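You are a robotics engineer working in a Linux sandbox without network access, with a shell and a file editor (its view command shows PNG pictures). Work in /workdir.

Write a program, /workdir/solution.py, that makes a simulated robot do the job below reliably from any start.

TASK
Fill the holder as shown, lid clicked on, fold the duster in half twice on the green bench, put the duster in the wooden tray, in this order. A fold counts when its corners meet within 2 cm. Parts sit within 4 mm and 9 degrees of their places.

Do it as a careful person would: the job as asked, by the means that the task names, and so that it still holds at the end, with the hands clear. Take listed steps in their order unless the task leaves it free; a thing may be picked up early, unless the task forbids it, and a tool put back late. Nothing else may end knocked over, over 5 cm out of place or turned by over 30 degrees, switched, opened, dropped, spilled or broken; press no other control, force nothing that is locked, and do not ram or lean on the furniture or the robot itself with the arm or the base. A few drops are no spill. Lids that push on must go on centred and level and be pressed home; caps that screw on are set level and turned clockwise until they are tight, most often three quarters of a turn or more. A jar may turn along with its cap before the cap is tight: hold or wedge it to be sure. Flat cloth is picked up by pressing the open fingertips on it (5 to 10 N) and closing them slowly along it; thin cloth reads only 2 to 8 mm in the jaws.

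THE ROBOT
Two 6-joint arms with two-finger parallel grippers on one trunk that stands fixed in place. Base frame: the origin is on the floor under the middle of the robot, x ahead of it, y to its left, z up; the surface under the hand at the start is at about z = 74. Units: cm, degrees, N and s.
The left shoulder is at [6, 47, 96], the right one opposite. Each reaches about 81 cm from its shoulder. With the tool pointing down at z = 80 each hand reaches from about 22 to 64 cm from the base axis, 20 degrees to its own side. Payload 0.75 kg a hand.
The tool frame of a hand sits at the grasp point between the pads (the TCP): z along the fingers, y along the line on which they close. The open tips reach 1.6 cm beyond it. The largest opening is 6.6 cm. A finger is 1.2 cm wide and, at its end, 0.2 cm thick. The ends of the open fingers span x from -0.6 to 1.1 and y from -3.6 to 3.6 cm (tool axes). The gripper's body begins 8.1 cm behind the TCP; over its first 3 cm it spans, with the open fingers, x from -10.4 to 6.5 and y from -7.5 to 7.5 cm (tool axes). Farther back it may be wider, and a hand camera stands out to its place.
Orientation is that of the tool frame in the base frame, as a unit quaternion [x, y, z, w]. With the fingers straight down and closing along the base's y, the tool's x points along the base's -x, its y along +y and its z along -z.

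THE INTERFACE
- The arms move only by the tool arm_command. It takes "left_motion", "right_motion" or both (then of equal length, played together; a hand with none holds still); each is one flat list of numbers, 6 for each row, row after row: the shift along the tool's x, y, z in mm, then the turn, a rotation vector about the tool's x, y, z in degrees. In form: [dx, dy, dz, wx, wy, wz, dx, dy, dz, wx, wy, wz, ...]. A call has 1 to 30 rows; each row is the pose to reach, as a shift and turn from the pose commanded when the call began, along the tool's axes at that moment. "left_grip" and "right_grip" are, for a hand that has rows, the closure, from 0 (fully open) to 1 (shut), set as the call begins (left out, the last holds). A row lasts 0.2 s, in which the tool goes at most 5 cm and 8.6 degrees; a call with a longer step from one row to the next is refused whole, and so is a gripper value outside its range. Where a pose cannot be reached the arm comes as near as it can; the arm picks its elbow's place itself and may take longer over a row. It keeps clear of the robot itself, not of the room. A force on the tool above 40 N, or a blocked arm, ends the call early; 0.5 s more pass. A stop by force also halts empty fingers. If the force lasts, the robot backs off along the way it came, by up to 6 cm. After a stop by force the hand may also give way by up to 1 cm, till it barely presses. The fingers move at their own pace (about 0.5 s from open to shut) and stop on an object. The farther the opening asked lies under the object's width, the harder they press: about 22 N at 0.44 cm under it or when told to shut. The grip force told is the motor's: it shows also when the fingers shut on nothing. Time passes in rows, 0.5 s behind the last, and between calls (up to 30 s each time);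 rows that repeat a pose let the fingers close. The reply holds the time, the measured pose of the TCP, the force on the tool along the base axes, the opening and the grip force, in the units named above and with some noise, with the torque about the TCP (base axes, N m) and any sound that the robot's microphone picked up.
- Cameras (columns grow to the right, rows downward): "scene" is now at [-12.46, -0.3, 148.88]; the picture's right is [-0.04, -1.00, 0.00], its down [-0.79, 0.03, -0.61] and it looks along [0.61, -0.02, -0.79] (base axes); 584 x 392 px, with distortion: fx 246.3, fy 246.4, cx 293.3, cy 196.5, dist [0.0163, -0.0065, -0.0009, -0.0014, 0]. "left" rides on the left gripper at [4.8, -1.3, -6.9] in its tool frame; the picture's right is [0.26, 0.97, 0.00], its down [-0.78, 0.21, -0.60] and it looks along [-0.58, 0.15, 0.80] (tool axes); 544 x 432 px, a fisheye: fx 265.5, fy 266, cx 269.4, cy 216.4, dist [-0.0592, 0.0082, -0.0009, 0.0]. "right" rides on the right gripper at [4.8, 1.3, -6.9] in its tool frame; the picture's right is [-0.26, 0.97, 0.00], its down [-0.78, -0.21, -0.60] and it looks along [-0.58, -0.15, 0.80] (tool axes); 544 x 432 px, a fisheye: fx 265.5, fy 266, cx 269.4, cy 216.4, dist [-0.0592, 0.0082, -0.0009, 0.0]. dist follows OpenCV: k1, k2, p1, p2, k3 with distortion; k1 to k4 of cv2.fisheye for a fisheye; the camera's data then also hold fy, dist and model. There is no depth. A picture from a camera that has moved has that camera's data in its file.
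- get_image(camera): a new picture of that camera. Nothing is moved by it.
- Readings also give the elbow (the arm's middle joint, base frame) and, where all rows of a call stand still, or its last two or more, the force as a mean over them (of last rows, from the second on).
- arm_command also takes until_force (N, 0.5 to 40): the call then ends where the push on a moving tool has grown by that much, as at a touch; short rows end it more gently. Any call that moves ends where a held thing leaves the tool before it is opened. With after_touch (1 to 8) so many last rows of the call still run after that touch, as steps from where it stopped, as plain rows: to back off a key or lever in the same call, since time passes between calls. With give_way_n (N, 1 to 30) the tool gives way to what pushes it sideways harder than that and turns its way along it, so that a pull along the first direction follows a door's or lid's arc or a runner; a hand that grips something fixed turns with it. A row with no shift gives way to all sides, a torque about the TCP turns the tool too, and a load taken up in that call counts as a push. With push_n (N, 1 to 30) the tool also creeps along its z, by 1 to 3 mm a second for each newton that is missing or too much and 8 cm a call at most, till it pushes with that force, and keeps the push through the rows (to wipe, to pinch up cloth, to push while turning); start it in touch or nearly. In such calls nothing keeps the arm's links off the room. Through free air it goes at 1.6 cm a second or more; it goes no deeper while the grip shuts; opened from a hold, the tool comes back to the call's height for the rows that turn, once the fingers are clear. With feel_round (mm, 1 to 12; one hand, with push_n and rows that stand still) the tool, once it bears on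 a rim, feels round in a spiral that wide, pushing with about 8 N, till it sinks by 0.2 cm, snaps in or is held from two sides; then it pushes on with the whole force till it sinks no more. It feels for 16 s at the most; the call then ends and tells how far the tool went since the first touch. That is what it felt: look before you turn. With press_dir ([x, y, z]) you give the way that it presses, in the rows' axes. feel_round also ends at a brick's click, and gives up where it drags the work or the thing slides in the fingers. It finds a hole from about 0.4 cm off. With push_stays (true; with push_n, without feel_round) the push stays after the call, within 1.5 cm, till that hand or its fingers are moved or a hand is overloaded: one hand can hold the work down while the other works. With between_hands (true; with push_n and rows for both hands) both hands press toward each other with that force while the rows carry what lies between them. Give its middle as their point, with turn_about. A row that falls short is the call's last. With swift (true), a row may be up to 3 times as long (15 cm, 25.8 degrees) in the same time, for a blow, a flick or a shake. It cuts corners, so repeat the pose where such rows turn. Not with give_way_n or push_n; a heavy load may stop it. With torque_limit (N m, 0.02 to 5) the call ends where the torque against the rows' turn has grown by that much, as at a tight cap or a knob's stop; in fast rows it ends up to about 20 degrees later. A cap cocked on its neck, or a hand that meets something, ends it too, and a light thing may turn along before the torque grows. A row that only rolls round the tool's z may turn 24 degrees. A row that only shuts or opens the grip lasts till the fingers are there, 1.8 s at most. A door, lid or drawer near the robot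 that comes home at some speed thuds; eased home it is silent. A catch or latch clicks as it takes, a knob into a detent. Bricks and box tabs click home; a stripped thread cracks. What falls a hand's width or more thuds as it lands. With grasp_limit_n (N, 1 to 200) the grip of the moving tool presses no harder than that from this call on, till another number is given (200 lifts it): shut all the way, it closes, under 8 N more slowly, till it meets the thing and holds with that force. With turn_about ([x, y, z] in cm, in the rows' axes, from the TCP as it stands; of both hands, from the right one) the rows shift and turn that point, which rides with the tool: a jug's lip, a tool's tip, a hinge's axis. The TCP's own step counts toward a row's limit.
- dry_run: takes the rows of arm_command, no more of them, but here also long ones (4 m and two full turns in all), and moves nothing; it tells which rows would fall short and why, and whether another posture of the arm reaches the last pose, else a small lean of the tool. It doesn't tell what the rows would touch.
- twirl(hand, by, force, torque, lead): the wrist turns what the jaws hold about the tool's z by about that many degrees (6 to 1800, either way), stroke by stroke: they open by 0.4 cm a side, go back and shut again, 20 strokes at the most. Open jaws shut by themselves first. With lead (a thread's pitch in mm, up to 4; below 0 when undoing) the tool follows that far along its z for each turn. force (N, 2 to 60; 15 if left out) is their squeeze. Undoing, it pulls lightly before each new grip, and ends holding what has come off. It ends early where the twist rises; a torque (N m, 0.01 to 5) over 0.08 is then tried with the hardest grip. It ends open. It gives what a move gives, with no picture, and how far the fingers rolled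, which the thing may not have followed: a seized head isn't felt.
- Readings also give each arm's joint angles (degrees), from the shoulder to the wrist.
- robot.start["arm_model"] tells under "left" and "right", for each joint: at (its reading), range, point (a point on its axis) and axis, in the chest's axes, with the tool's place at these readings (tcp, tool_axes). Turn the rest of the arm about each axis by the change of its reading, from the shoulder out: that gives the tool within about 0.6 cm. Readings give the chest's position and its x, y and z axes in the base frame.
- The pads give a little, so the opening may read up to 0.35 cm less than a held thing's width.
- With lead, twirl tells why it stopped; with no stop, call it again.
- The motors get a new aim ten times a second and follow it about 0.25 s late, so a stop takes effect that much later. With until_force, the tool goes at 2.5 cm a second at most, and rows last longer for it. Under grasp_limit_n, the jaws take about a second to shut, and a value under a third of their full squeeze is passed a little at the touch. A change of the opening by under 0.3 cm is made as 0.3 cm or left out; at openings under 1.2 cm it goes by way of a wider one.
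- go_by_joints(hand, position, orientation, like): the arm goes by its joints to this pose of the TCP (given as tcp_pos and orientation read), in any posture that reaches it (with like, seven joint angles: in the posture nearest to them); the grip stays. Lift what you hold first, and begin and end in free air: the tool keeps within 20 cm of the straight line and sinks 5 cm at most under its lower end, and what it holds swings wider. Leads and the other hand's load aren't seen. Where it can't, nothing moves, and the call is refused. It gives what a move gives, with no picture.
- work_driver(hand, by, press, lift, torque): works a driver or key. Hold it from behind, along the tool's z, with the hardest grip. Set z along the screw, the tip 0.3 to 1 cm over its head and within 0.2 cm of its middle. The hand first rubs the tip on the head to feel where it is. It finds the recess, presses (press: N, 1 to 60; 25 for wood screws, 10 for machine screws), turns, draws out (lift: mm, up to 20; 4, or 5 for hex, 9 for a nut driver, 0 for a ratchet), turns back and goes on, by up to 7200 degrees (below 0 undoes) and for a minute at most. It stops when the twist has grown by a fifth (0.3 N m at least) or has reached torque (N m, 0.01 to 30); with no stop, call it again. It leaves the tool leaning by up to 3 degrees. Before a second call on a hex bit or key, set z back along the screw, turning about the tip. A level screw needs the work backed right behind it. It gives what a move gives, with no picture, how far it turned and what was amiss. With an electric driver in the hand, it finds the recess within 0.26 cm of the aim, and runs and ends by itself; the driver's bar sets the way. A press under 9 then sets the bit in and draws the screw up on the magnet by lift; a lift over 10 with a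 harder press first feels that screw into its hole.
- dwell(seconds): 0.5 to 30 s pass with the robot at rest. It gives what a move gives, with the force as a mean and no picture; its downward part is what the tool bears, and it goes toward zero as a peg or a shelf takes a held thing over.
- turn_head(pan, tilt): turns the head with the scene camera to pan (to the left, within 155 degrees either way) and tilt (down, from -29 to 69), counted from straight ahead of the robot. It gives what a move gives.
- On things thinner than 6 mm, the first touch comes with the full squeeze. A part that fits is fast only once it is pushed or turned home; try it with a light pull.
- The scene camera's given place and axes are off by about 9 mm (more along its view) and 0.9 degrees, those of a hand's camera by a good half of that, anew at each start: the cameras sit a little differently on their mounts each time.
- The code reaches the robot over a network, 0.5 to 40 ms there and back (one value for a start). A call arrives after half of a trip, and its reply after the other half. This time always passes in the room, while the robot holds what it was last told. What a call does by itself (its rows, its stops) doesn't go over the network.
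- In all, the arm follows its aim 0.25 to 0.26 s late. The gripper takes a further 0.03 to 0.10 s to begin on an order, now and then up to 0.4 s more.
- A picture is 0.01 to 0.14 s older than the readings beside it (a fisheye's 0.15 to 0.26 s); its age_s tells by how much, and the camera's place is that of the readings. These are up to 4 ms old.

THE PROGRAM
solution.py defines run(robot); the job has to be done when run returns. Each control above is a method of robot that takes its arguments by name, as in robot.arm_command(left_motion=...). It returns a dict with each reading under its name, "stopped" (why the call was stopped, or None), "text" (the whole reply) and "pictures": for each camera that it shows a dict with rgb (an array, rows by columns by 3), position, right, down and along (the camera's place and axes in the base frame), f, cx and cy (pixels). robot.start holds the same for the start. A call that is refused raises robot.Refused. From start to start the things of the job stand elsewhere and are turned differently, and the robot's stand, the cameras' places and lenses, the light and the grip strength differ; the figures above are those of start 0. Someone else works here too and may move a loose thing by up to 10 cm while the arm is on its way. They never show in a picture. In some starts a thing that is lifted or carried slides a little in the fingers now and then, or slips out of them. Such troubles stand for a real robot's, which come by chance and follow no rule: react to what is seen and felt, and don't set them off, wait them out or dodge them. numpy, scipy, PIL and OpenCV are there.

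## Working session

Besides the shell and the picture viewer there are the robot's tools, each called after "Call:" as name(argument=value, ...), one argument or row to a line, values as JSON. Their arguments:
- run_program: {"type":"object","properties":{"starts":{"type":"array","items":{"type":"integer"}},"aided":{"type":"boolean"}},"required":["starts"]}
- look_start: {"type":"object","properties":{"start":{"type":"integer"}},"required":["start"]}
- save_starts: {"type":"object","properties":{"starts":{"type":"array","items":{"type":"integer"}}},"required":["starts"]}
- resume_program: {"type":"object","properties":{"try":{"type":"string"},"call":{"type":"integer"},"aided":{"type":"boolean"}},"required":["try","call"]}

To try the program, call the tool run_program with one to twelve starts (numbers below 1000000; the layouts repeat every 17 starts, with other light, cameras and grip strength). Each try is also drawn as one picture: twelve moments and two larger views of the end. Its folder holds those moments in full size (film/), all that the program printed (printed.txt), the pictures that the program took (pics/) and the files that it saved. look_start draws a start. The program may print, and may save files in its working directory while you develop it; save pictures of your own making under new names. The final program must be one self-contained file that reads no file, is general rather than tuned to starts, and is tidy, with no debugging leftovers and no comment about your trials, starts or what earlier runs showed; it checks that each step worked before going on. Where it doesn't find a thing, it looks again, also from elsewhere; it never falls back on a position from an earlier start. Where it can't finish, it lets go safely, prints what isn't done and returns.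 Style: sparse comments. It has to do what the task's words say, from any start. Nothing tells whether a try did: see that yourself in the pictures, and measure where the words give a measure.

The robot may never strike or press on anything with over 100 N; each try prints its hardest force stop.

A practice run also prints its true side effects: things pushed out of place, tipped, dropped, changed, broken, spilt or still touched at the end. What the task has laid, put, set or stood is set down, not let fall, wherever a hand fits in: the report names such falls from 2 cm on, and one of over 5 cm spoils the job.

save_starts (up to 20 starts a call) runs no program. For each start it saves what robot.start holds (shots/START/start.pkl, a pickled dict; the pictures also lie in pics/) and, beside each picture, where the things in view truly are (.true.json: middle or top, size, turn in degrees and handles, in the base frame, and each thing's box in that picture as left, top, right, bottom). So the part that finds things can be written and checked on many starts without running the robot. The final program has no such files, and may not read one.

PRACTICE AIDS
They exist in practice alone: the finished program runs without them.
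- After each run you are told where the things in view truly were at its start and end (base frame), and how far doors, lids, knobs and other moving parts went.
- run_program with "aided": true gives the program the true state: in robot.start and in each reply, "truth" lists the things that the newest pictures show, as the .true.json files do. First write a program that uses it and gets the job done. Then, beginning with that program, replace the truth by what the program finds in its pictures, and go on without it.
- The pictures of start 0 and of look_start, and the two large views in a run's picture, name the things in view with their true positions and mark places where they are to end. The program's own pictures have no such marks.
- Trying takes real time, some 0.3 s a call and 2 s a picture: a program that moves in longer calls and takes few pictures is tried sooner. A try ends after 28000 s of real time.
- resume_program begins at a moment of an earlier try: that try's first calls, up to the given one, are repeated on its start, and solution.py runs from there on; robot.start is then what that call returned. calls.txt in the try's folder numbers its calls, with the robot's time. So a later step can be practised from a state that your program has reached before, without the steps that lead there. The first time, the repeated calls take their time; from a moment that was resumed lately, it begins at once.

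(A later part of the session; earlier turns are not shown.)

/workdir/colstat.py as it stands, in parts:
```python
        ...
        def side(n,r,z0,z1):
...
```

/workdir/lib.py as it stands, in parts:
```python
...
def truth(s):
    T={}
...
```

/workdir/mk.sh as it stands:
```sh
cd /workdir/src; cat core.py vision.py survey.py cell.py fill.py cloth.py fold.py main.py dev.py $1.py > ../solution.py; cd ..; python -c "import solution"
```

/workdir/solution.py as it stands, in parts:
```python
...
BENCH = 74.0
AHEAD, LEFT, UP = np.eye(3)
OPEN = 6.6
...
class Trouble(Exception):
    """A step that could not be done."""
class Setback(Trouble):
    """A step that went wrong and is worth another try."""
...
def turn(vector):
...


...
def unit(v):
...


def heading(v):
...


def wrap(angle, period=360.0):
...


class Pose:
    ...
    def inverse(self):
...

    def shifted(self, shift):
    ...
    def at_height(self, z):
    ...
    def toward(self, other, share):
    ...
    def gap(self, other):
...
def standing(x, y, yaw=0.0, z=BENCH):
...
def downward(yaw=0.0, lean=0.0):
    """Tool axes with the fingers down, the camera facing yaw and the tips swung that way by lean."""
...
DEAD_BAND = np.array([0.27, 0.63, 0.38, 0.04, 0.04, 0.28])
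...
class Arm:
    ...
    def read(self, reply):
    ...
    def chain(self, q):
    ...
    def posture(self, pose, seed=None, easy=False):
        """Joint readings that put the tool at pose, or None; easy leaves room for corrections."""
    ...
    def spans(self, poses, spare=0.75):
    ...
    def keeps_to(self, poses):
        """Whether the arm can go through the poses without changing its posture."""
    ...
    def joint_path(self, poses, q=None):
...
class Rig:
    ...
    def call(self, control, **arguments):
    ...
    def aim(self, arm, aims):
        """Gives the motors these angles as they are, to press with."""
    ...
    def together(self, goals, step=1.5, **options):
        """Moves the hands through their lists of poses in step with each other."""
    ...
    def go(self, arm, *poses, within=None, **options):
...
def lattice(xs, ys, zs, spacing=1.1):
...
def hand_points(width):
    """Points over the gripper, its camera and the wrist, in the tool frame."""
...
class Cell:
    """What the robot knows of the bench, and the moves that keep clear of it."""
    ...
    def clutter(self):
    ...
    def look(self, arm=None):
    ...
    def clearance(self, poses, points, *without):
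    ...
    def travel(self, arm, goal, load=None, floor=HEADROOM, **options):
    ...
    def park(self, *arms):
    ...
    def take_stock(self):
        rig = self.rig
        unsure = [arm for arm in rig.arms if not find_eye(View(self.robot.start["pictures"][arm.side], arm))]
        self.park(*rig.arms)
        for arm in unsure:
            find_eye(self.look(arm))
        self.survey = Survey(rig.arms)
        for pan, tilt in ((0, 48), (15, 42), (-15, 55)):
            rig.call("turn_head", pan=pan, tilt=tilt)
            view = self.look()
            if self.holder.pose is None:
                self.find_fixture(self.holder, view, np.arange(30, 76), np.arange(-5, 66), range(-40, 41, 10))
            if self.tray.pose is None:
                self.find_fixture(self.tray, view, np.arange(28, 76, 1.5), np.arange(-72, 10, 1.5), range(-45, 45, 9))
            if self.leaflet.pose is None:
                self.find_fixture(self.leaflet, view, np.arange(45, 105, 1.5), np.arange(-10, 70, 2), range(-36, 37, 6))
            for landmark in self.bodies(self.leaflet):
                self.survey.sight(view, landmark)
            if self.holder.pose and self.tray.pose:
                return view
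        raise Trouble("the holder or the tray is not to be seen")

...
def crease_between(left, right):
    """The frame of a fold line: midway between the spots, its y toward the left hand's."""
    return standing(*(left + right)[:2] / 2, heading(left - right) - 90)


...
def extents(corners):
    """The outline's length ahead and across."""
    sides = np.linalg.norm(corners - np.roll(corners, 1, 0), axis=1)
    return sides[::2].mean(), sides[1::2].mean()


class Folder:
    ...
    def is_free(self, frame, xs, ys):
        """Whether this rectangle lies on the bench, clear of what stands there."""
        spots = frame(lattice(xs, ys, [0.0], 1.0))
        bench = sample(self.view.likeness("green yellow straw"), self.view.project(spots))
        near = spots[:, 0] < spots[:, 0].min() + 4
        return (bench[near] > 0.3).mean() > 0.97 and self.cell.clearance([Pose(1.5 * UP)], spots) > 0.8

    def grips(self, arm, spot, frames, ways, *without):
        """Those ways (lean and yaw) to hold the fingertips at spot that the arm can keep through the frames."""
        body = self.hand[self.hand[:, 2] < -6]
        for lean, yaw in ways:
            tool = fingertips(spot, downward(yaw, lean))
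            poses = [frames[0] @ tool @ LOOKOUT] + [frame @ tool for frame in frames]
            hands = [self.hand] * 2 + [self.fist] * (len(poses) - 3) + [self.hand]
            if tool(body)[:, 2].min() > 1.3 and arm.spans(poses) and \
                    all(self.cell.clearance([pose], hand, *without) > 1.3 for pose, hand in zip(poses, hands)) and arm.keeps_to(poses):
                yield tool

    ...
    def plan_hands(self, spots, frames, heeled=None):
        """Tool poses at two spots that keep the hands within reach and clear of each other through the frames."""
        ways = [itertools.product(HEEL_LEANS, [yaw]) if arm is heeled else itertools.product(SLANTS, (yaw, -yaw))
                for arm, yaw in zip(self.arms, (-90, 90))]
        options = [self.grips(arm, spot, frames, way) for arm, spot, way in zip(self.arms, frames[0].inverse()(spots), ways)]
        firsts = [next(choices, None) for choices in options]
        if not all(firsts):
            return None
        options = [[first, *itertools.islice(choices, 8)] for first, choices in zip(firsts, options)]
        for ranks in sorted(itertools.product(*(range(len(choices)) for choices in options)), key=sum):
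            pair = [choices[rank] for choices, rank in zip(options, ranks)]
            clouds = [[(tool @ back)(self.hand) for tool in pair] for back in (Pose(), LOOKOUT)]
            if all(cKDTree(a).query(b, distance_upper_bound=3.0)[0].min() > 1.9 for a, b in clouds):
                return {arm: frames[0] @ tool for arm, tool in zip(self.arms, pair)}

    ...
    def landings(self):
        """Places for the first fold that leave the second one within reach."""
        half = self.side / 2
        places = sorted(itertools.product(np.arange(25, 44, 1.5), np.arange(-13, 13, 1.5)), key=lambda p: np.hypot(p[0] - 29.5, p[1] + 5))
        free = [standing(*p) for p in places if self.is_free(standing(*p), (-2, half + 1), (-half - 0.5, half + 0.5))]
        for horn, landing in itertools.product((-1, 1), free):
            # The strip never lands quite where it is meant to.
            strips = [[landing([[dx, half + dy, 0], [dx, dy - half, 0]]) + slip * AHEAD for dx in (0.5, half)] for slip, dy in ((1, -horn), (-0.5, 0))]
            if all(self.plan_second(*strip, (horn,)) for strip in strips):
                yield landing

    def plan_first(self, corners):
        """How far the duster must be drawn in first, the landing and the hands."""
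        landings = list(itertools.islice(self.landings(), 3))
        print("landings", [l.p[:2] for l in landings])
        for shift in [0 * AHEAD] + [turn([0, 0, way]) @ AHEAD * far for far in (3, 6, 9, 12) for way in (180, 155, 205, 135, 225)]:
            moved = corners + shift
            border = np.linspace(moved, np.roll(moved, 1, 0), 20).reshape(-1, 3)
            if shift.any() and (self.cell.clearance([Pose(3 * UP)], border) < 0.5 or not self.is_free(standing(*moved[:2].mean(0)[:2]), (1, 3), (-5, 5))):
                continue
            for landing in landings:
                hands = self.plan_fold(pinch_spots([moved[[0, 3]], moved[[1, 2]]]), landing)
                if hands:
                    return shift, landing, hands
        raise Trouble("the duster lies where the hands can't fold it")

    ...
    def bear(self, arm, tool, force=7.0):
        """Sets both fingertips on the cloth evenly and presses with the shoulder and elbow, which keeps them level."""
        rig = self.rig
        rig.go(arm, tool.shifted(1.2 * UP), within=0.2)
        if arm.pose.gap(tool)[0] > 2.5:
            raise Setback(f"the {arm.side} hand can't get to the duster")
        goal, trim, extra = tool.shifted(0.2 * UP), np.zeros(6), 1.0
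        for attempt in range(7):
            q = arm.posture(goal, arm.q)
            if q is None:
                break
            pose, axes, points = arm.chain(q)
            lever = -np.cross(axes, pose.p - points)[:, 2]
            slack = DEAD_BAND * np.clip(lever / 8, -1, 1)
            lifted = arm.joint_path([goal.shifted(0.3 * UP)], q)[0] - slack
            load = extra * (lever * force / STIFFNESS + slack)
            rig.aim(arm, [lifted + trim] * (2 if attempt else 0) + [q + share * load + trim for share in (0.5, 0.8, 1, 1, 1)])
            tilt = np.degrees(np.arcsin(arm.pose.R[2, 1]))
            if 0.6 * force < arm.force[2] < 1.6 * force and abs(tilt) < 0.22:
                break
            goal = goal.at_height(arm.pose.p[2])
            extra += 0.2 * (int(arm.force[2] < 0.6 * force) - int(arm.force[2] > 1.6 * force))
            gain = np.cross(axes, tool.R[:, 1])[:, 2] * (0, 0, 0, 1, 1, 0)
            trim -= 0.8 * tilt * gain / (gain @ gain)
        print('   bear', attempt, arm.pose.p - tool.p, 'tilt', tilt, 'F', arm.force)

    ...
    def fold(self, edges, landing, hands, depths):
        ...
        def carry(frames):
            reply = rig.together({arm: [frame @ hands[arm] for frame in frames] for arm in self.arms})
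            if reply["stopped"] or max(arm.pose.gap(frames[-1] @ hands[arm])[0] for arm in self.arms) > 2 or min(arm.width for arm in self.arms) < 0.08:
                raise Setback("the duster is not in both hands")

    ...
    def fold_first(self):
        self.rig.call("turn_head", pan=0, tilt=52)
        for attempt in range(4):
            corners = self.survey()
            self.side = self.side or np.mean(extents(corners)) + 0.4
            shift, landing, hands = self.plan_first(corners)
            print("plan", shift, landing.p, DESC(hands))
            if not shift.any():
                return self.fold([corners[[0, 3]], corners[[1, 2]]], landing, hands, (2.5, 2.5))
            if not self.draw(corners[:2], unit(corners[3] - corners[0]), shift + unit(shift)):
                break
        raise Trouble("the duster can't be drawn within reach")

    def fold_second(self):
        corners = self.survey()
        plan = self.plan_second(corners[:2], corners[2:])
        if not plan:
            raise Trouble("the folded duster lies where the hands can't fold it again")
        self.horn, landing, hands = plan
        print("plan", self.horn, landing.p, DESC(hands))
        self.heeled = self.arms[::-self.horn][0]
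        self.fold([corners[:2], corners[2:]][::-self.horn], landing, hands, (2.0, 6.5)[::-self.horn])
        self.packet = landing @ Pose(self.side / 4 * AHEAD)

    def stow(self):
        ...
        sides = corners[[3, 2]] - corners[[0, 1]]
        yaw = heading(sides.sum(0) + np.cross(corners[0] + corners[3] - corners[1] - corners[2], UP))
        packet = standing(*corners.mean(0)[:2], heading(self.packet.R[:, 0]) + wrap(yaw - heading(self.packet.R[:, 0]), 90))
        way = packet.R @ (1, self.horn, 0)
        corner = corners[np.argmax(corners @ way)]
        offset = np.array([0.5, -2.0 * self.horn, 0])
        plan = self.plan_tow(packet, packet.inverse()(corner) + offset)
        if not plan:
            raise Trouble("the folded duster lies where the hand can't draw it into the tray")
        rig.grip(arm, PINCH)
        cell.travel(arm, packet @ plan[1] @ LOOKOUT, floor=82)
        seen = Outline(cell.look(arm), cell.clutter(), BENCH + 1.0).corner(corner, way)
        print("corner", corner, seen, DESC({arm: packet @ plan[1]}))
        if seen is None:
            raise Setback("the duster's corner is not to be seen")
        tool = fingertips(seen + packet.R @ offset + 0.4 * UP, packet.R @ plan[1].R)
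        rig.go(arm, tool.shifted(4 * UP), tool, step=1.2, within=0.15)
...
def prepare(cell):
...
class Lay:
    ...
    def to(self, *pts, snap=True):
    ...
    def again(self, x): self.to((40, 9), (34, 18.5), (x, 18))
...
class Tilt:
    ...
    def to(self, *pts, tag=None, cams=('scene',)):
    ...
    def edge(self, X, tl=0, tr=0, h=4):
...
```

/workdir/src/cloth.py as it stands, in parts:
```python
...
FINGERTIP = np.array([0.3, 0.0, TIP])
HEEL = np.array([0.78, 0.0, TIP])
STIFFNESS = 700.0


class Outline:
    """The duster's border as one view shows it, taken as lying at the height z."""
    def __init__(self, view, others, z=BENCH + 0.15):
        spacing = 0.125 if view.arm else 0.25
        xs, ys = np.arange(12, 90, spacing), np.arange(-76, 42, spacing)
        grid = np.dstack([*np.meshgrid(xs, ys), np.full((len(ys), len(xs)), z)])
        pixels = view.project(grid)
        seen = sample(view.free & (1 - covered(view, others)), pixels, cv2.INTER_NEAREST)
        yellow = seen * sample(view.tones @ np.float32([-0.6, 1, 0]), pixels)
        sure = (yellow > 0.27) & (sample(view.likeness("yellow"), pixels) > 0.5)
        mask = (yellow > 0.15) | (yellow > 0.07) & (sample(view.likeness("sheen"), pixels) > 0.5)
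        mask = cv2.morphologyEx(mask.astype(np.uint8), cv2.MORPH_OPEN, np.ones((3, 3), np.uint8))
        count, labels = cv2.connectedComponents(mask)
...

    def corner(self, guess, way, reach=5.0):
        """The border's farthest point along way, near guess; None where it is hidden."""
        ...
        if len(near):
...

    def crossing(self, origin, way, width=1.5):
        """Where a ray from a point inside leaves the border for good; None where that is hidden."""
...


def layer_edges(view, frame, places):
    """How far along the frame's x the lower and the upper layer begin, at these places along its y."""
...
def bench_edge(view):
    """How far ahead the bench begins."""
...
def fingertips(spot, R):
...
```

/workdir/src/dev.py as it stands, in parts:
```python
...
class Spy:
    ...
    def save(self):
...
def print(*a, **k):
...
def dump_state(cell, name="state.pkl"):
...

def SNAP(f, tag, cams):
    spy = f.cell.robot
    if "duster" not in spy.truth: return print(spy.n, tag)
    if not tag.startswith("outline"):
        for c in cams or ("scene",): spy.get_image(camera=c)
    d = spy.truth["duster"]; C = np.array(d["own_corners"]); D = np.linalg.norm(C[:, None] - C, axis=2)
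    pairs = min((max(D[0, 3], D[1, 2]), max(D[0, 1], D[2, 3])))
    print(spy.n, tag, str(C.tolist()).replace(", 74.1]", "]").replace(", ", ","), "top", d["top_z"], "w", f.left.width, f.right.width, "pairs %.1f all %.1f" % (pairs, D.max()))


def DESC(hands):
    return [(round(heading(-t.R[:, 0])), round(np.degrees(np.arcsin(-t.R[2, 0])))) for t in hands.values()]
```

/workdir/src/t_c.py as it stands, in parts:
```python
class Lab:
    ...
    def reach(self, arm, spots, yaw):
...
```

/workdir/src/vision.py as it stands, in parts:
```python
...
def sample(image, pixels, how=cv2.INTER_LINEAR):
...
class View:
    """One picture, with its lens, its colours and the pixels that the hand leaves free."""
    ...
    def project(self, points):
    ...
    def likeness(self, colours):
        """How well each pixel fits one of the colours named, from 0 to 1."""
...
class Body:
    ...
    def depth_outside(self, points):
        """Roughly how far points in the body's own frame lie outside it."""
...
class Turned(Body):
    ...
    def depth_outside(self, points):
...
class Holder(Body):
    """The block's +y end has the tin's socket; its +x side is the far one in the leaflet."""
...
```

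```bash
cd /workdir && cp src/fold.py src/fold_067.py && python - <<'E'
s=open('src/cloth.py').read()
i=s.index("    def corner(self, guess"); j=s.index("    def crossing(")
s=s[:i]+'''    def box(self):
        """The corners, squared up along the far edge; that is a fold line, and straight."""
        a, b = self.corners[2:]
        frame = standing(*(a + b)[:2] / 2, heading(b - a) - 90)
        xs, ys, _ = frame.inverse()(self.points).T
        near = (np.abs(xs) < 2) & (np.abs(ys) < 0.35 * np.linalg.norm(b - a))
        frame = frame @ Pose(R=turn([0, 0, -np.degrees(np.polyfit(ys[near], xs[near], 1)[0])]))
        xs, ys, _ = frame.inverse()(self.corners).T
        return frame(np.c_[(xs + xs[[1, 0, 3, 2]]) / 2, (ys + ys[::-1]) / 2, np.zeros(4)])

    def lies_within(self, other):
        """Whether all that shows of the duster lies inside the other outline."""
        hull = cv2.convexHull(other.points[:, :2].astype(np.float32))
        return np.mean([cv2.pointPolygonTest(hull, (x, y), True) < -1.0 for x, y, _ in self.points[::3]]) < 0.03

'''+s[j:]
open('src/cloth.py','w').write(s)
E
cat > src/fold.py <<'E'


PINCH = 4.5
INSET = 2.35
LOOKOUT = Pose(-10.5 * UP)
SLANTS = (0, -6, 10, -10, 18, -18, 25, -25, 32, -32, 38, -38, 44, -44)
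NEAREST = 21.5


def crease_between(left, right):
    """The frame of a fold line: midway between the spots, its y toward the left hand's."""
    return standing(*(left + right)[:2] / 2, heading(left - right) - 90)


def pinch_spots(edges, first=3.0, second=3.0):
    a, b = (edge.mean(0) for edge in edges)
    return np.array([a + first * unit(b - a), b + second * unit(a - b)])


def extents(corners):
    """The outline's length ahead and across."""
    sides = np.linalg.norm(corners - np.roll(corners, 1, 0), axis=1)
    return sides[::2].mean(), sides[1::2].mean()


class Folder:
    """Folds by pinching the fold line at both ends, lifting till the halves hang together and laying them down."""

    def __init__(self, cell):
        self.cell, self.rig = cell, cell.rig
        self.left, self.right = self.arms = cell.rig.arms
        self.hand, self.fist = hand_points(PINCH), hand_points(0.5)
        self.side = self.brink = self.view = self.outline = None
        self.folds, self.misses = 0, 0

    # ------------------------------------------------------------ planning

    def is_free(self, frame, xs, ys):
        """Whether this rectangle lies on the bench, clear of what stands there."""
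        spots = frame(lattice(xs, ys, [0.0], 1.0))
        bench = sample(self.view.likeness("green yellow straw"), self.view.project(spots))
        near = spots[:, 0] < spots[:, 0].min() + 4
        return (bench[near] > 0.3).mean() > 0.97 and self.cell.clearance([Pose(1.5 * UP)], spots) > 0.8

    def grips(self, arm, spot, frames, ways, *without):
        """Those ways (lean and yaw) to hold the fingertips at spot that the arm can keep through the frames."""
        body = self.hand[self.hand[:, 2] < -6]
        for lean, yaw in ways:
            tool = fingertips(spot, downward(yaw, lean))
            poses = [frames[0] @ tool @ LOOKOUT] + [frame @ tool for frame in frames]
            hands = [self.hand] * 2 + [self.fist] * (len(poses) - 3) + [self.hand]
            if tool(body)[:, 2].min() > 1.3 and arm.spans(poses) and arm.keeps_to(poses) and \
                    all(self.cell.clearance([pose], hand, *without) > 1.3 for pose, hand in zip(poses, hands)):
                yield tool

    def has_gap(self):
        """Whether the duster can hang between the robot and the bench."""
        return self.brink - 1.5 > NEAREST

    def stations(self, crease, landing):
        """The frames that the fold line passes from the bench up and round, and those on its way down."""
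        drop = self.side / 2 - 2
        # The hem is drawn over the bench's edge, or else swept along the bench, so that all layers lie flat.
        x, z = (self.brink - 2.5, drop - 5) if self.has_gap() else (NEAREST, drop + 0.8)
        start, end = np.array([x - landing.p[0], 0, z]), np.array([drop - 2, 0, 4.0])
        down = [landing @ Pose(start + (end - start) * (t, 0, t ** 1.8)) for t in np.linspace(0, 1, 5)]
        over = down[0].at_height(BENCH + drop + 2.8)
        top = crease.shifted(4 * unit((over.p - crease.p) * (1, 1, 0))).at_height(over.p[2])
        return [crease, crease.shifted(6 * UP)] + [top.toward(over, share) for share in np.linspace(0, 1, 5)], down

    def plan_hands(self, spots, frames, layered=False):
        """Tool poses at two spots that keep the hands within reach and clear of each other through the frames."""
        ways = [itertools.product(SLANTS, (yaw, -yaw)) for yaw in (-90, 90)]
        if layered:
            ways[0] = itertools.product((15, 20, 25), [-90])
        options = [self.grips(arm, spot, frames, way) for arm, spot, way in zip(self.arms, frames[0].inverse()(spots), ways)]
        firsts = [next(choices, None) for choices in options]
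        if not all(firsts):
            return None
        options = [[first, *itertools.islice(choices, 8)] for first, choices in zip(firsts, options)]
        for ranks in sorted(itertools.product(*(range(len(choices)) for choices in options)), key=sum):
            pair = [choices[rank] for choices, rank in zip(options, ranks)]
            clouds = [[(tool @ back)(self.hand) for tool in pair] for back in (Pose(), LOOKOUT)]
            if all(cKDTree(a).query(b, distance_upper_bound=3.0)[0].min() > 1.9 for a, b in clouds):
                return {arm: frames[0] @ tool for arm, tool in zip(self.arms, pair)}

    def plan_fold(self, spots, landing, layered=False):
        return self.plan_hands(spots, sum(self.stations(crease_between(*spots), landing), []), layered)

    def plan_second(self, near, far):
        """The landing and the hands for a strip with these long edges."""
        spots, quarter = pinch_spots([near, far], 1.2, INSET), self.side / 4
        if self.plan_hands(spots, [crease_between(*spots)], True):
            for landing in (standing(near.mean(0)[0] + dx, y) for dx in (0, 2, -2) for y in (-5, -8, -2, 1, -11)):
                if self.is_free(landing, (-2, 2 * quarter + 1), (-quarter - 1, quarter + 1)):
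                    hands = self.plan_fold(spots, landing, True)
                    if hands and self.plan_tow(landing @ Pose(quarter * AHEAD), self.handle(quarter)):
                        return landing, hands

    def landings(self):
        """Places for the first fold that leave the second one within reach."""
        half = self.side / 2
        places = sorted(itertools.product(np.arange(25, 44, 1.5), np.arange(-13, 13, 1.5)), key=lambda p: np.hypot(p[0] - 29.5, p[1] + 5))
        for landing in (standing(*place) for place in places):
            # The strip never lands quite where it is meant to.
            strips = [[landing([[dx, half + dy, 0], [dx, dy - half, 0]]) + slip * AHEAD for dx in (0.5, half)] for slip, dy in ((1, 1), (-0.5, 0))]
            if self.is_free(landing, (-2, half + 1), (-half - 0.5, half + 0.5)) and all(self.plan_second(*strip) for strip in strips):
                yield landing

    def shifts(self, corners):
        """The moves by which the duster could be drawn over the bench, the shortest first."""
        yield 0 * AHEAD
        for shift in (turn([0, 0, way]) @ AHEAD * far for far in (3, 6, 9, 12) for way in (180, 155, 205, 135, 225, 90, -90, 0)):
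            moved = corners + shift
            border = np.linspace(moved, np.roll(moved, 1, 0), 20).reshape(-1, 3)
            if self.cell.clearance([Pose(3 * UP)], border) > 0.5 and self.is_free(standing(*moved[:2].mean(0)[:2]), (1, 3), (-5, 5)):
                yield shift

    def plan_first(self, corners):
        """How far the duster must be drawn in first, the landing and the hands."""
        landings = list(itertools.islice(self.landings(), 3))
        for shift, landing in itertools.product(self.shifts(corners), landings):
            hands = self.plan_fold(pinch_spots([corners[[0, 3]], corners[[1, 2]]]) + shift, landing)
            if hands:
                return shift, landing, hands
        raise Trouble("the duster lies where the hands can't fold it")

    def handle(self, reach):
        """Where the packet is gripped, in its own frame, if its last fold line is that far from its middle."""
        return np.array([reach - 2.1, -2.0, 0.0])

    def plan_tow(self, packet, spot):
        """Frames and a grip that draw the packet into the tray by a spot on it; it follows like a trailer on its axle."""
        tray = self.cell.tray
        axle = standing(*(-0.16 * (self.side / 2) ** 2 * spot / (spot @ spot))[:2], heading(spot), 0)
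        start, t = packet @ axle, np.linspace(0, 1, 25)[:, None]
        goals = [tray.pose @ Pose(R=turn([0, 0, yaw])) @ Pose(-0.8 * AHEAD) @ axle for yaw in range(0, 360, 90)]
        far = np.linalg.norm(goals[0].p - start.p)
        for goal in sorted(goals, key=lambda g: abs(wrap(heading(g.R[:, 0]) - heading(g.p - start.p if far > 12 else start.R[:, 0]))))[:2]:
            bend = min(8.0, 0.3 * np.linalg.norm(goal.p - start.p))
            knots = np.array([start.p, start.p + bend * start.R[:, 0], goal.p - bend * goal.R[:, 0], goal.p])
            curve = np.hstack([(1 - t) ** 3, 3 * t * (1 - t) ** 2, 3 * t * t * (1 - t), t ** 3]) @ knots
            ways = np.hstack([(1 - t) ** 2, 2 * t * (1 - t), t * t]) @ np.diff(knots, axis=0)
            frames = [standing(*p[:2], heading(way)) @ axle.inverse() for p, way in zip(curve, ways)]
            outside = np.minimum.accumulate([tray.depth_outside(tray.pose.inverse()(frame(spot) + 1.5 * UP)) for frame in frames])
            rises = np.minimum(np.interp(outside, [1, 8], [7, 1.2]), np.interp(np.linalg.norm(curve - goal.p, axis=1), [0, 7], [1.5, 7]))
            frames = [packet] + [frame.shifted(rise * UP) for frame, rise in zip(frames, rises)]
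            for tool in self.grips(self.right, spot, frames, itertools.product(SLANTS, (90, -90)), tray):
                points = tray.pose.inverse()(np.concatenate([(frame @ tool)(hand_points(2.4)) for frame in frames]))
                if (np.abs(np.abs(points[points[:, 2] < tray.height + 0.8, :2]).max(1) - tray.half[0] + 0.35) > 1.0).all():
                    return frames, tool

    # ------------------------------------------------------------ seeing

    def survey(self, pan=0):
        self.rig.call("turn_head", pan=pan, tilt=52)
        self.view = self.cell.look()
        self.brink = self.brink or bench_edge(self.view)
        self.outline = Outline(self.view, self.cell.clutter())
        SNAP(self, "outline area %.0f ext %.1f %.1f" % (self.outline.area, *extents(self.outline.corners)), ())
        return self.outline

    def check_unmoved(self):
        if not Outline(self.cell.look(), self.cell.clutter()).lies_within(self.outline):
            raise Setback("the duster no longer lies where it lay")

    def find_rim(self, view, edge, inward, depth):
        """The frame on an edge midway between the borders on both sides, as they run at that depth."""
        outline, across = Outline(view, self.cell.clutter()), np.cross(UP, inward)
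        ends = [outline.crossing(edge.mean(0) + depth * inward, way) for way in (across, -across)]
        middles = [end - way * self.side / 2 for end, way in zip(ends, (across, -across)) if end is not None]
        rim = outline.crossing(np.mean(middles, 0), -inward, 2.5) if middles else None
        if rim is None or np.linalg.norm(rim - edge.mean(0)) > 3.5:
            raise Setback("the duster's edge is not where it should be")
        print("  rim", rim[:2], "ends", len(middles), np.ptp(np.array(middles) @ across))
        return standing(*rim[:2], heading(inward))

    def aim_at_layers(self, view, rim, tool):
        """The tool with its heel on the lower layer, which juts out, and its toe on the upper one."""
        lower, upper = layer_edges(view, rim, (-PINCH / 2, PINCH / 2))
        depths = np.maximum(upper - 0.33 - 0.15 * self.misses, lower + 0.3)
        print("  band", lower, upper - lower)
        R = turn([0, 0, np.clip(np.degrees((depths[0] - depths[1]) / PINCH), -4, 4)]) @ tool.R
        return Pose(rim(depths.mean() * AHEAD) - R @ HEEL, R)

    def is_lifted(self, rim):
        """Whether the left hand's camera sees the bare bench under that part of the edge."""
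        view = self.cell.look(self.left)
        tones = sample(view.tones @ YELLOWNESS, view.project(rim(lattice((0.4, 0.9), (-0.6, 0.6), [0.1], 0.15))))
        print("  lifted", (tones > 0.15).mean())
        return (tones > 0.15).mean() < 0.7

    # ------------------------------------------------------------ handling

    def bear(self, arm, tool, force=7.0):
        """Sets both fingertips on the cloth evenly and presses with the shoulder and elbow, which keeps them level."""
        rig = self.rig
        rig.go(arm, tool.shifted(1.2 * UP), within=0.2)
        if arm.pose.gap(tool)[0] > 2.5:
            raise Setback(f"the {arm.side} hand can't get to the duster")
        goal, trim, extra = tool.shifted(0.2 * UP), np.zeros(6), 1.0
        for attempt in range(7):
            q = arm.posture(goal, arm.q)
            if q is None:
                break
            pose, axes, points = arm.chain(q)
            lever = -np.cross(axes, pose.p - points)[:, 2]
            slack = DEAD_BAND * np.clip(lever / 8, -1, 1)
            lifted = arm.joint_path([goal.shifted(0.3 * UP)], q)[0] - slack
            load = extra * (lever * force / STIFFNESS + slack)
            rig.aim(arm, [lifted + trim] * (2 if attempt else 0) + [q + share * load + trim for share in (0.5, 0.8, 1, 1, 1)])
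            tilt = np.degrees(np.arcsin(arm.pose.R[2, 1]))
            if 0.6 * force < arm.force[2] < 1.6 * force and abs(tilt) < 0.22:
                break
            goal = goal.at_height(arm.pose.p[2])
            extra += 0.2 * (int(arm.force[2] < 0.6 * force) - int(arm.force[2] > 1.6 * force))
            gain = np.cross(axes, tool.R[:, 1])[:, 2] * (0, 0, 0, 1, 1, 0)
            trim -= 0.8 * tilt * gain / (gain @ gain)
        print('   bear', attempt, arm.pose.p - tool.p, 'tilt', tilt, 'F', arm.force)

    def hover(self, tools):
        """Brings the hands over the duster, the right one from its own side."""
        self.rig.grip(self.arms, PINCH)
        self.cell.travel(self.left, tools[self.left], floor=84)
        self.cell.travel(self.right, tools[self.right].shifted(-10 * LEFT), floor=84)
        self.rig.go(self.right, tools[self.right])

    def withdraw(self):
        for arm in self.arms:
            for shift in (8 * UP, 5 * UP + 3 * unit(arm.shoulder - arm.pose.p)):
                if arm.pose.p[2] < BENCH + 9:
                    with suppress(NoWay):
                        self.rig.go(arm, arm.pose.shifted(shift), step=1.5)
        with suppress(NoWay):
            self.rig.together({arm: [arm.pose.shifted(2 * UP + 7 * unit(arm.shoulder * LEFT))] for arm in self.arms})
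        self.cell.park(*self.arms)

    def draw(self, corners, shift):
        """Slides the duster by pressing both hands on it behind its near edge."""
        inward, across = unit(corners[3] - corners[0]), unit(corners[0] - corners[1])
        shift = shift + unit(shift)
        for depth in (5, 7, 9, 11):
            spots = corners[:2].mean(0) + depth * inward + np.outer((10, -10), across)
            frame = crease_between(*spots)
            hands = self.plan_hands(spots, [frame, frame.shifted(shift), frame.shifted(shift + 10 * UP), frame.shifted(8 * UP)])
            if hands:
                self.hover({arm: tool.shifted(8 * UP) for arm, tool in hands.items()})
                self.rig.together({arm: [tool.shifted(1.5 * UP)] for arm, tool in hands.items()})
                self.check_unmoved()
                for arm, tool in hands.items():
                    self.bear(arm, tool, 5.0)
                self.rig.together({arm: [arm.pose.shifted(shift * share - 0.4 * UP) for share in (0.1, 1)] for arm in self.arms},
                                  step=0.7, pressing=True)
                return
        raise Trouble("the duster can't be drawn within reach")

    def trailing(self, arm, frame, tool, tilt):
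        """The tool in that frame, its fingers trailing by as much of tilt as the arm allows."""
        for angle in np.linspace(tilt, 0, 11):
            pose = frame @ Pose(R=turn([0, angle, 0])) @ tool
            if not angle or arm.spans([pose]) and arm.posture(pose) is not None and self.cell.clearance([pose], self.hand) > 1.3:
                return pose

    def carry(self, hands, frames, tilts=None):
        tilts = np.zeros((len(frames), 2)) if tilts is None else tilts
        goals = {arm: [self.trailing(arm, frame, hands[arm], tilt) for frame, tilt in zip(frames, column)]
                 for arm, column in zip(self.arms, np.transpose(tilts))}
        reply = self.rig.together(goals)
        return not reply["stopped"] and all(arm.pose.gap(goals[arm][-1])[0] < 2 and arm.width > 0.08 for arm in self.arms)

    def pinch(self, edges, hands, layered):
        """Pinches the fold line at both ends and lifts it a little; gives its frame and the tools in that frame."""
        rig = self.rig
        self.hover({arm: tool @ LOOKOUT for arm, tool in hands.items()})
        inward = unit(edges[1].mean(0) - edges[0].mean(0))
        views = [self.cell.look(arm) for arm in self.arms]
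        rims = [self.find_rim(*row) for row in zip(views, edges, (inward, -inward), (2.0, 6.5) if layered else (2.5, 2.5))]
        tools = {arm: fingertips(rim(INSET * AHEAD), hands[arm].R) for arm, rim in zip(self.arms, rims)}
        if layered:
            tools[self.left] = self.aim_at_layers(views[0], rims[0], hands[self.left])
        rig.together({arm: [tool @ Pose(-2.5 * UP)] for arm, tool in tools.items()})
        self.check_unmoved()
        for arm, tool in tools.items():
            self.bear(arm, tool)
        rig.grip(self.arms, 0, grasp_limit_n=30)
        SNAP(self, "pinched", ("left", "right") if layered else ())
        crease = crease_between(*(tool(FINGERTIP) for tool in tools.values()))
        hands = {arm: crease.inverse() @ tool for arm, tool in tools.items()}
        if self.carry(hands, [crease.shifted(3 * UP)]) and (not layered or self.is_lifted(rims[0])):
            return crease, hands
        self.misses += layered and self.left.width > 0.08
        # Opening the fingers on the bench spreads the ridge out again.
        rig.together({arm: [tool.shifted(-0.3 * UP)] for arm, tool in tools.items()}, step=0.8, pressing=True)
        rig.grip(self.arms, OPEN)
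        raise Setback("the duster is not in both hands")

    def fold(self, edges, landing, hands, layered):
        crease, hands = self.pinch(edges, hands, layered)
        up, down = self.stations(crease, landing)
        tilts = np.zeros((len(down), 2))
        if layered:
            # Trailing fingers bend the layers less, so that the upper ones don't run long.
            tilts = np.outer([0.3, 0.7, 1, 1, 1], (25, 15)) if self.has_gap() else np.linspace((45, 45), (25, 15), len(down))
        try:
            held = self.carry(hands, up[1:])
            SNAP(self, "hanging", ())
            held &= self.carry(hands, down, tilts)
        finally:
            if max(arm.pose.p[2] for arm in self.arms) > BENCH + 9:
                self.carry(hands, down[-1:])
            self.rig.grip(self.arms, 3.3)
        self.carry(hands, [down[-1] @ Pose((1, 0, 4))])
        if not held:
            raise Setback("the duster has slipped from a hand")

    def fold_first(self, corners):
        shift, landing, hands = self.plan_first(corners)
        print("plan", shift, landing.p, DESC(hands))
        if shift.any():
            self.draw(corners, shift)
        else:
            self.fold([corners[[0, 3]], corners[[1, 2]]], landing, hands, False)

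    def fold_second(self, corners):
        for shift in self.shifts(corners):
            plan = self.plan_second(corners[:2] + shift, corners[2:] + shift)
            if plan:
                print("plan", shift, plan[0].p, DESC(plan[1]))
                return self.draw(corners, shift) if shift.any() else self.fold([corners[:2], corners[2:]], *plan, True)
        raise Trouble("the folded duster lies where the hands can't fold it again")

    def tow(self, packet):
        """Grips the packet by its last fold line, which is ahead in its frame, and draws it into the tray."""
        cell, rig, arm = self.cell, self.rig, self.right
        plan = self.plan_tow(packet, self.handle(self.side / 4))
        if not plan:
            raise Trouble("the folded duster lies where the hand can't draw it into the tray")
        rig.grip(arm, OPEN)
        cell.travel(arm, packet @ plan[1] @ LOOKOUT, floor=82)
        rim = Outline(cell.look(arm), cell.clutter(), packet.p[2] + 1.0).crossing(packet(self.handle(2.1)) * (1, 1, 0) + BENCH * UP, packet.R[:, 0])
        if rim is None:
            raise Setback("the duster's fold is not to be seen")
        spot = self.handle(packet.inverse()(rim)[0])
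        frames, tool = self.plan_tow(packet, spot) or plan
        grip = fingertips(packet(spot) + 0.3 * UP, packet.R @ tool.R)
        print("tow", packet.p, spot, DESC({arm: grip}), heading(frames[-1].R[:, 0]))
        rig.go(arm, grip.shifted(4 * UP))
        self.check_unmoved()
        rig.go(arm, grip, step=1.2, within=0.15)
        rig.grip(arm, 0, grasp_limit_n=30)
        SNAP(self, "gripped", ("right",))
        try:
            if arm.width < 0.08 or rig.go(arm, *[frame @ tool for frame in frames[1:]], step=2.0)["stopped"]:
                raise Setback("the folded duster is not in the hand")
            SNAP(self, "towed", ("right",))
        finally:
            rig.grip(arm, 2.4)
        return frames[-1]

    # ------------------------------------------------------------ the steps

    def count_folds(self, outline):
        """How often the duster is folded, going by its outline."""
        shares = np.array(extents(outline.corners)) / self.side
        for folds, shape in enumerate(((1, 1), (0.5, 1), (0.5, 0.5))):
            if np.abs(shares / shape - 1).max() < 0.2 and outline.area > 0.8 * np.prod(shares * self.side):
                return folds
        raise Trouble("the duster lies rumpled")

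    def fold_twice(self):
        self.side = max(extents(self.survey().corners)) + 0.2
        for _ in range(10):
            folds = self.count_folds(self.outline)
            if folds == 2:
                return
            try:
                self.fold_second(self.outline.box()) if folds else self.fold_first(self.outline.corners)
            except Setback as setback:
                print("  SETBACK", setback)
            self.withdraw()
            self.survey()
        raise Trouble("the duster can't be picked up")

    def stow(self):
        tray, yaw = self.cell.tray, 0.0
        for _ in range(5):
            corners = self.outline.corners
            inside = np.abs(tray.pose.inverse()(corners)[:, :2]).max()
            print("inside", inside, tray.half)
            if inside < tray.half[0] - 0.3:
                return
            sides = corners[[3, 2]] - corners[[0, 1]]
            yaw += wrap(heading(sides.sum(0) + np.cross(corners[0] + corners[3] - corners[1] - corners[2], UP)) - yaw, 90)
            try:
                yaw = heading(self.tow(standing(*corners.mean(0)[:2], yaw)).R[:, 0])
            except Setback as setback:
                print("  SETBACK", setback)
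            self.withdraw()
            self.survey(-25)
        raise Trouble("the duster does not lie inside the tray")
E
python - <<'E'
s=open('/workdir/src/cloth.py').read()
s=s.replace("np.float32([-0.6, 1, 0])","YELLOWNESS").replace("STIFFNESS = 700.0","STIFFNESS = 700.0\nYELLOWNESS = np.float32([-0.6, 1, 0])")
open('/workdir/src/cloth.py','w').write(s)
s=open('/workdir/src/dev.py').read()
i=s.index("def SNAP("); j=s.index("def DESC(")
s=s[:i]+'''def SNAP(f, tag, cams):
    spy = f.cell.robot
    if "duster" not in spy.truth: return print(spy.n, tag, 'w', f.left.width, f.right.width)
    if not tag.startswith("outline"):
        for c in cams or ("scene",): spy.get_image(camera=c)
    d = spy.truth["duster"]; C = np.array(d["own_corners"]); D = np.linalg.norm(C[:, None] - C, axis=2); Q = C - C[3]
    S = lambda v: ' '.join('%.1f' % a for a in v).replace('-0.0', '0').replace('0.0', '0')
    w = ('w', f.left.width, f.right.width) if tag[:3] in 'pin han gri' else ()
    if D.max() > 20:
        return print(spy.n, tag, 'c3', S(C[3][:2]), 'c0', S(Q[0, :2]), 'c1-2', S((C[1] - C[2])[:2]), 'c2', S(Q[2, :2]), *w)
    if tag != 'hanging': Q = Q @ turn([0, 0, 0 if C[3, 1] > -8 else heading(C.mean(0) - d['centre']) - 135])
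    print(spy.n, tag, 'c3', S(C[3][:2]), 'x', S(Q[:3, 0]), 'y', S(Q[:3, 1]), *(('z', S(Q[:3, 2])) if np.abs(Q[:, 2]).max() > 0.45 else ()), 'ALL %.1f' % D.max(), *w)


'''+s[j:]
open('/workdir/src/dev.py','w').write(s)
E
cat > src/t_fold.py <<'E'


def run(robot):
    spy = Spy(robot); t0 = time.time()
    try:
        cell = Cell(spy)
        views = prepare(cell)
        cell.park(cell.rig.left)
        dump_state(cell, 'filled.pkl')
        f = Folder(cell)
        f.fold_twice(); dump_state(cell, 'f2.pkl')
        f.stow()
    except Trouble as e:
        print("TROUBLE", e)
    finally:
        print('time', time.time() - t0)
        spy.save()
E
cat > t30.py <<'E'
import pickle,numpy as np,json,glob,time,sys
import solution
from solution import *
from builtins import print
solution.print=lambda *a,**k:None
class Fake:
    def __init__(s,st): s.start=st
def make(s):
    st=pickle.load(open(f'shots/{s}/start.pkl','rb'))
    T=json.load(open(glob.glob(f'shots/{s}/pics/*scene*.true.json')[0])); T=T.get('things',T) if isinstance(T,dict) else T
    D={t['name']:t for t in T}; c=Cell(Fake(st)); b=[t['top'] for t in T if t['name']=='green bench'][0]
    v=View(st['pictures']['scene'])
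    c.holder.pose=standing(b[0]-10,b[1]+34)
    t=D['wooden tray']; c.tray.pose=standing(*(t.get('centre') or t['top'])[:2],t['yaw'])
    for p in c.parts:
        x,y,_=Holder.sockets.get(p.name,Holder.sockets['tin']); p.pose=c.holder.pose@Pose([x,y,1 if p.name!='lid' else 4.2])
    f=Folder(c); f.view=v; f.side=34.3; edge=c.holder.pose.p[0]-31; f.brink=max(edge,21.75)
    def is_free(frame,xs,ys):
        spots=frame(lattice(xs,ys,[0.],1.)); return spots[:,0].min()>edge+0.3 and c.clearance([Pose(1.5*UP)],spots)>0.8
    f.is_free=is_free
    C=np.array(D['duster']['own_corners']); C[:,2]=74
    return f,c,C
if __name__=='__main__':
  for s in ([int(a) for a in sys.argv[1:]] or range(17)):
    f,c,C=make(s); t0=time.time()
    try:
        sh,l,h=f.plan_first(C); half=17.15; t1=time.time()
        l2,h2=f.plan_second(*(l([[dx,half,0],[dx,-half,0]]) for dx in (0.5,half)))
        q=8.57; fr,tool=f.plan_tow(l2@Pose(q*AHEAD),f.handle(q))
        print(s,c.holder.pose.p[:2],c.tray.pose.p[:2],'shift',sh[:2],'land',l.p[:2],DESC(h),'|',l2.p[:2],DESC(h2),'tow',DESC({0:tool}),round(heading(fr[-1].R[:,0])),'%.0fs'%(t1-t0))
    except Trouble as e: print(s,c.holder.pose.p[:2],e,'%.0fs'%(time.time()-t0))
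E
sh mk.sh t_fold; (timeout 550 python t30.py 0 1 2 3 4 5 6 7 8 > /tmp/a.txt & timeout 550 python t30.py 9 10 11 12 13 14 15 16 > /tmp/b.txt; wait); cat /tmp/a.txt /tmp/b.txt; grep -n "class Tray" -A22 src/vision.py | cut -c1-150
```

```text
0 [55. 31.] [ 45.5 -36.4] shift [0. 0.] land [26.5 -2.5] [(-90, 0), (90, 0)] | [27. -5.] [(0, 20), (0, 0)] tow [(90, 0)] -15 3s
1 [60. 26.] [ 57.9 -45.8] shift [0. 0.] land [32.5 -8.5] [(91, -10), (91, 0)] | [33. -5.] [(0, 25), (0, 0)] tow [(90, 0)] -88 3s
2 [60. 26.] [ 47.2 -46.2] shift [-3.  0.] land [32.5 -8.5] [(-89, 18), (91, 0)] | [33. -5.] [(0, 25), (0, 0)] tow [(90, 0)] -80 3s
3 [50. 36.] [ 47.4 -35.8] shift [0. 0.] land [28. -4.] [(-84, 0), (96, 0)] | [28.5 -5. ] [(0, 20), (0, 0)] tow [(90, 0)] -75 3s
4 [55. 31.] [ 55.1 -39.1] shift [0. 0.] land [29.5 -5.5] [(-92, 0), (88, 0)] | [30. -5.] [(0, 20), (0, 0)] tow [(90, 0)] -4 2s
5 [60. 16.] [ 45.8 -51.6] shift [0. 0.] land [32.5 -8.5] [(-91, 38), (89, 0)] | [33. -5.] [(0, 25), (0, 0)] tow [(90, 0)] -97 2s
6 [55. 31.] [ 52.8 -41.4] shift [0. 0.] land [29.5 -5.5] [(-93, 0), (87, 0)] | [30. -5.] [(0, 20), (0, 0)] tow [(90, 0)] -63 3s
7 [55. 21.] [ 41.  -50.3] shift [0. 0.] land [29.5 -5.5] [(84, -6), (84, 0)] | [30. -5.] [(0, 20), (0, 0)] tow [(90, 0)] -83 3s
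8 [55. 31.] [ 55.9 -43.3] shift [0. 0.] land [29.5 -5.5] [(-91, 0), (89, 0)] | [30. -5.] [(0, 20), (0, 0)] tow [(90, 0)] -63 3s
9 [55. 31.] [ 55.9 -44.2] shift [0. 0.] land [29.5 -5.5] [(-86, 0), (94, 0)] | [30. -5.] [(0, 20), (0, 0)] tow [(90, 0)] -75 3s
10 [55. 21.] [ 47.5 -51.8] shift [0. 0.] land [29.5 -5.5] [(86, -6), (86, 0)] | [30. -5.] [(0, 20), (0, 0)] tow [(90, 0)] -89 3s
11 [55. 36.] [ 51.3 -38. ] shift [0. 0.] land [29.5 -5.5] [(-91, 0), (89, 0)] | [30. -5.] [(0, 20), (0, 0)] tow [(90, 0)] -67 2s
12 [50. 31.] [ 51.3 -44.4] shift [0. 0.] land [29.5 -5.5] [(-92, 0), (88, 0)] | [30. -5.] [(0, 20), (0, 0)] tow [(90, 0)] -6 2s
13 [55. 41.] [ 48.6 -33.5] shift [0. 0.] land [26.5 -2.5] [(-93, 0), (87, 0)] | [27. -5.] [(0, 20), (0, 0)] tow [(90, 0)] -78 3s
14 [55. 31.] [ 44.2 -36.3] shift [0. 0.] land [28. -4.] [(-91, 0), (89, 0)] | [28.5 -5. ] [(0, 20), (0, 0)] tow [(90, 0)] -78 3s
15 [60. 26.] [ 56.8 -42.1] shift [0. 0.] land [32.5 -8.5] [(88, -6), (88, 0)] | [33. -5.] [(0, 25), (0, 0)] tow [(90, 0)] -72 3s
16 [55. 26.] [ 50.7 -43.2] shift [0. 0.] land [29.5 -5.5] [(-90, 0), (90, 0)] | [30. -5.] [(0, 20), (0, 0)] tow [(90, 0)] -9 3s
320:class Tray(Eased):
321-    half, height, floor = (12.5, 12.5), 3.0, 0.5
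322-    channels = (0.0, 1.3, 0.0)
323-
324-    def __init__(self):
325-        super().__init__("tray")
326-        for x, z, face in ((12.22, 2.7, UP), (11.93, 0.54, -UP)):
327-            self.add_rounds([[x, y, z] for y in np.linspace(-10.5, 10.5, 31)], LEFT, (AHEAD, face), "beech walnut umber")
328-        self.add_skin(np.mgrid[-11.5:11.6:2.3, -11.5:11.6:2.3, 2.5:3].reshape(3, -1).T, UP, "beech umber walnut")
329-        self.finish()
330-        self.halo = halo(14.0, 14.0, 1.5)
331-
332-
333-class Leaflet(Body):
334-    """An A3 card that leans back; its frame lies in the middle of its foot."""
335-
336-    slope, height = np.array([0.451, 0.0, 0.892]), 26.6
337-
338-    def __init__(self):
339-        super().__init__("leaflet")
340-        normal, side = np.array([-0.892, 0.0, 0.451]), np.array([0.0, 1.0, 0.0])
341-        corners = [21 * side, -21 * side, 29.7 * self.slope - 21 * side, 29.7 * self.slope + 21 * side]
342-        self.add_border(corners, normal, "paper", 1.0)
```

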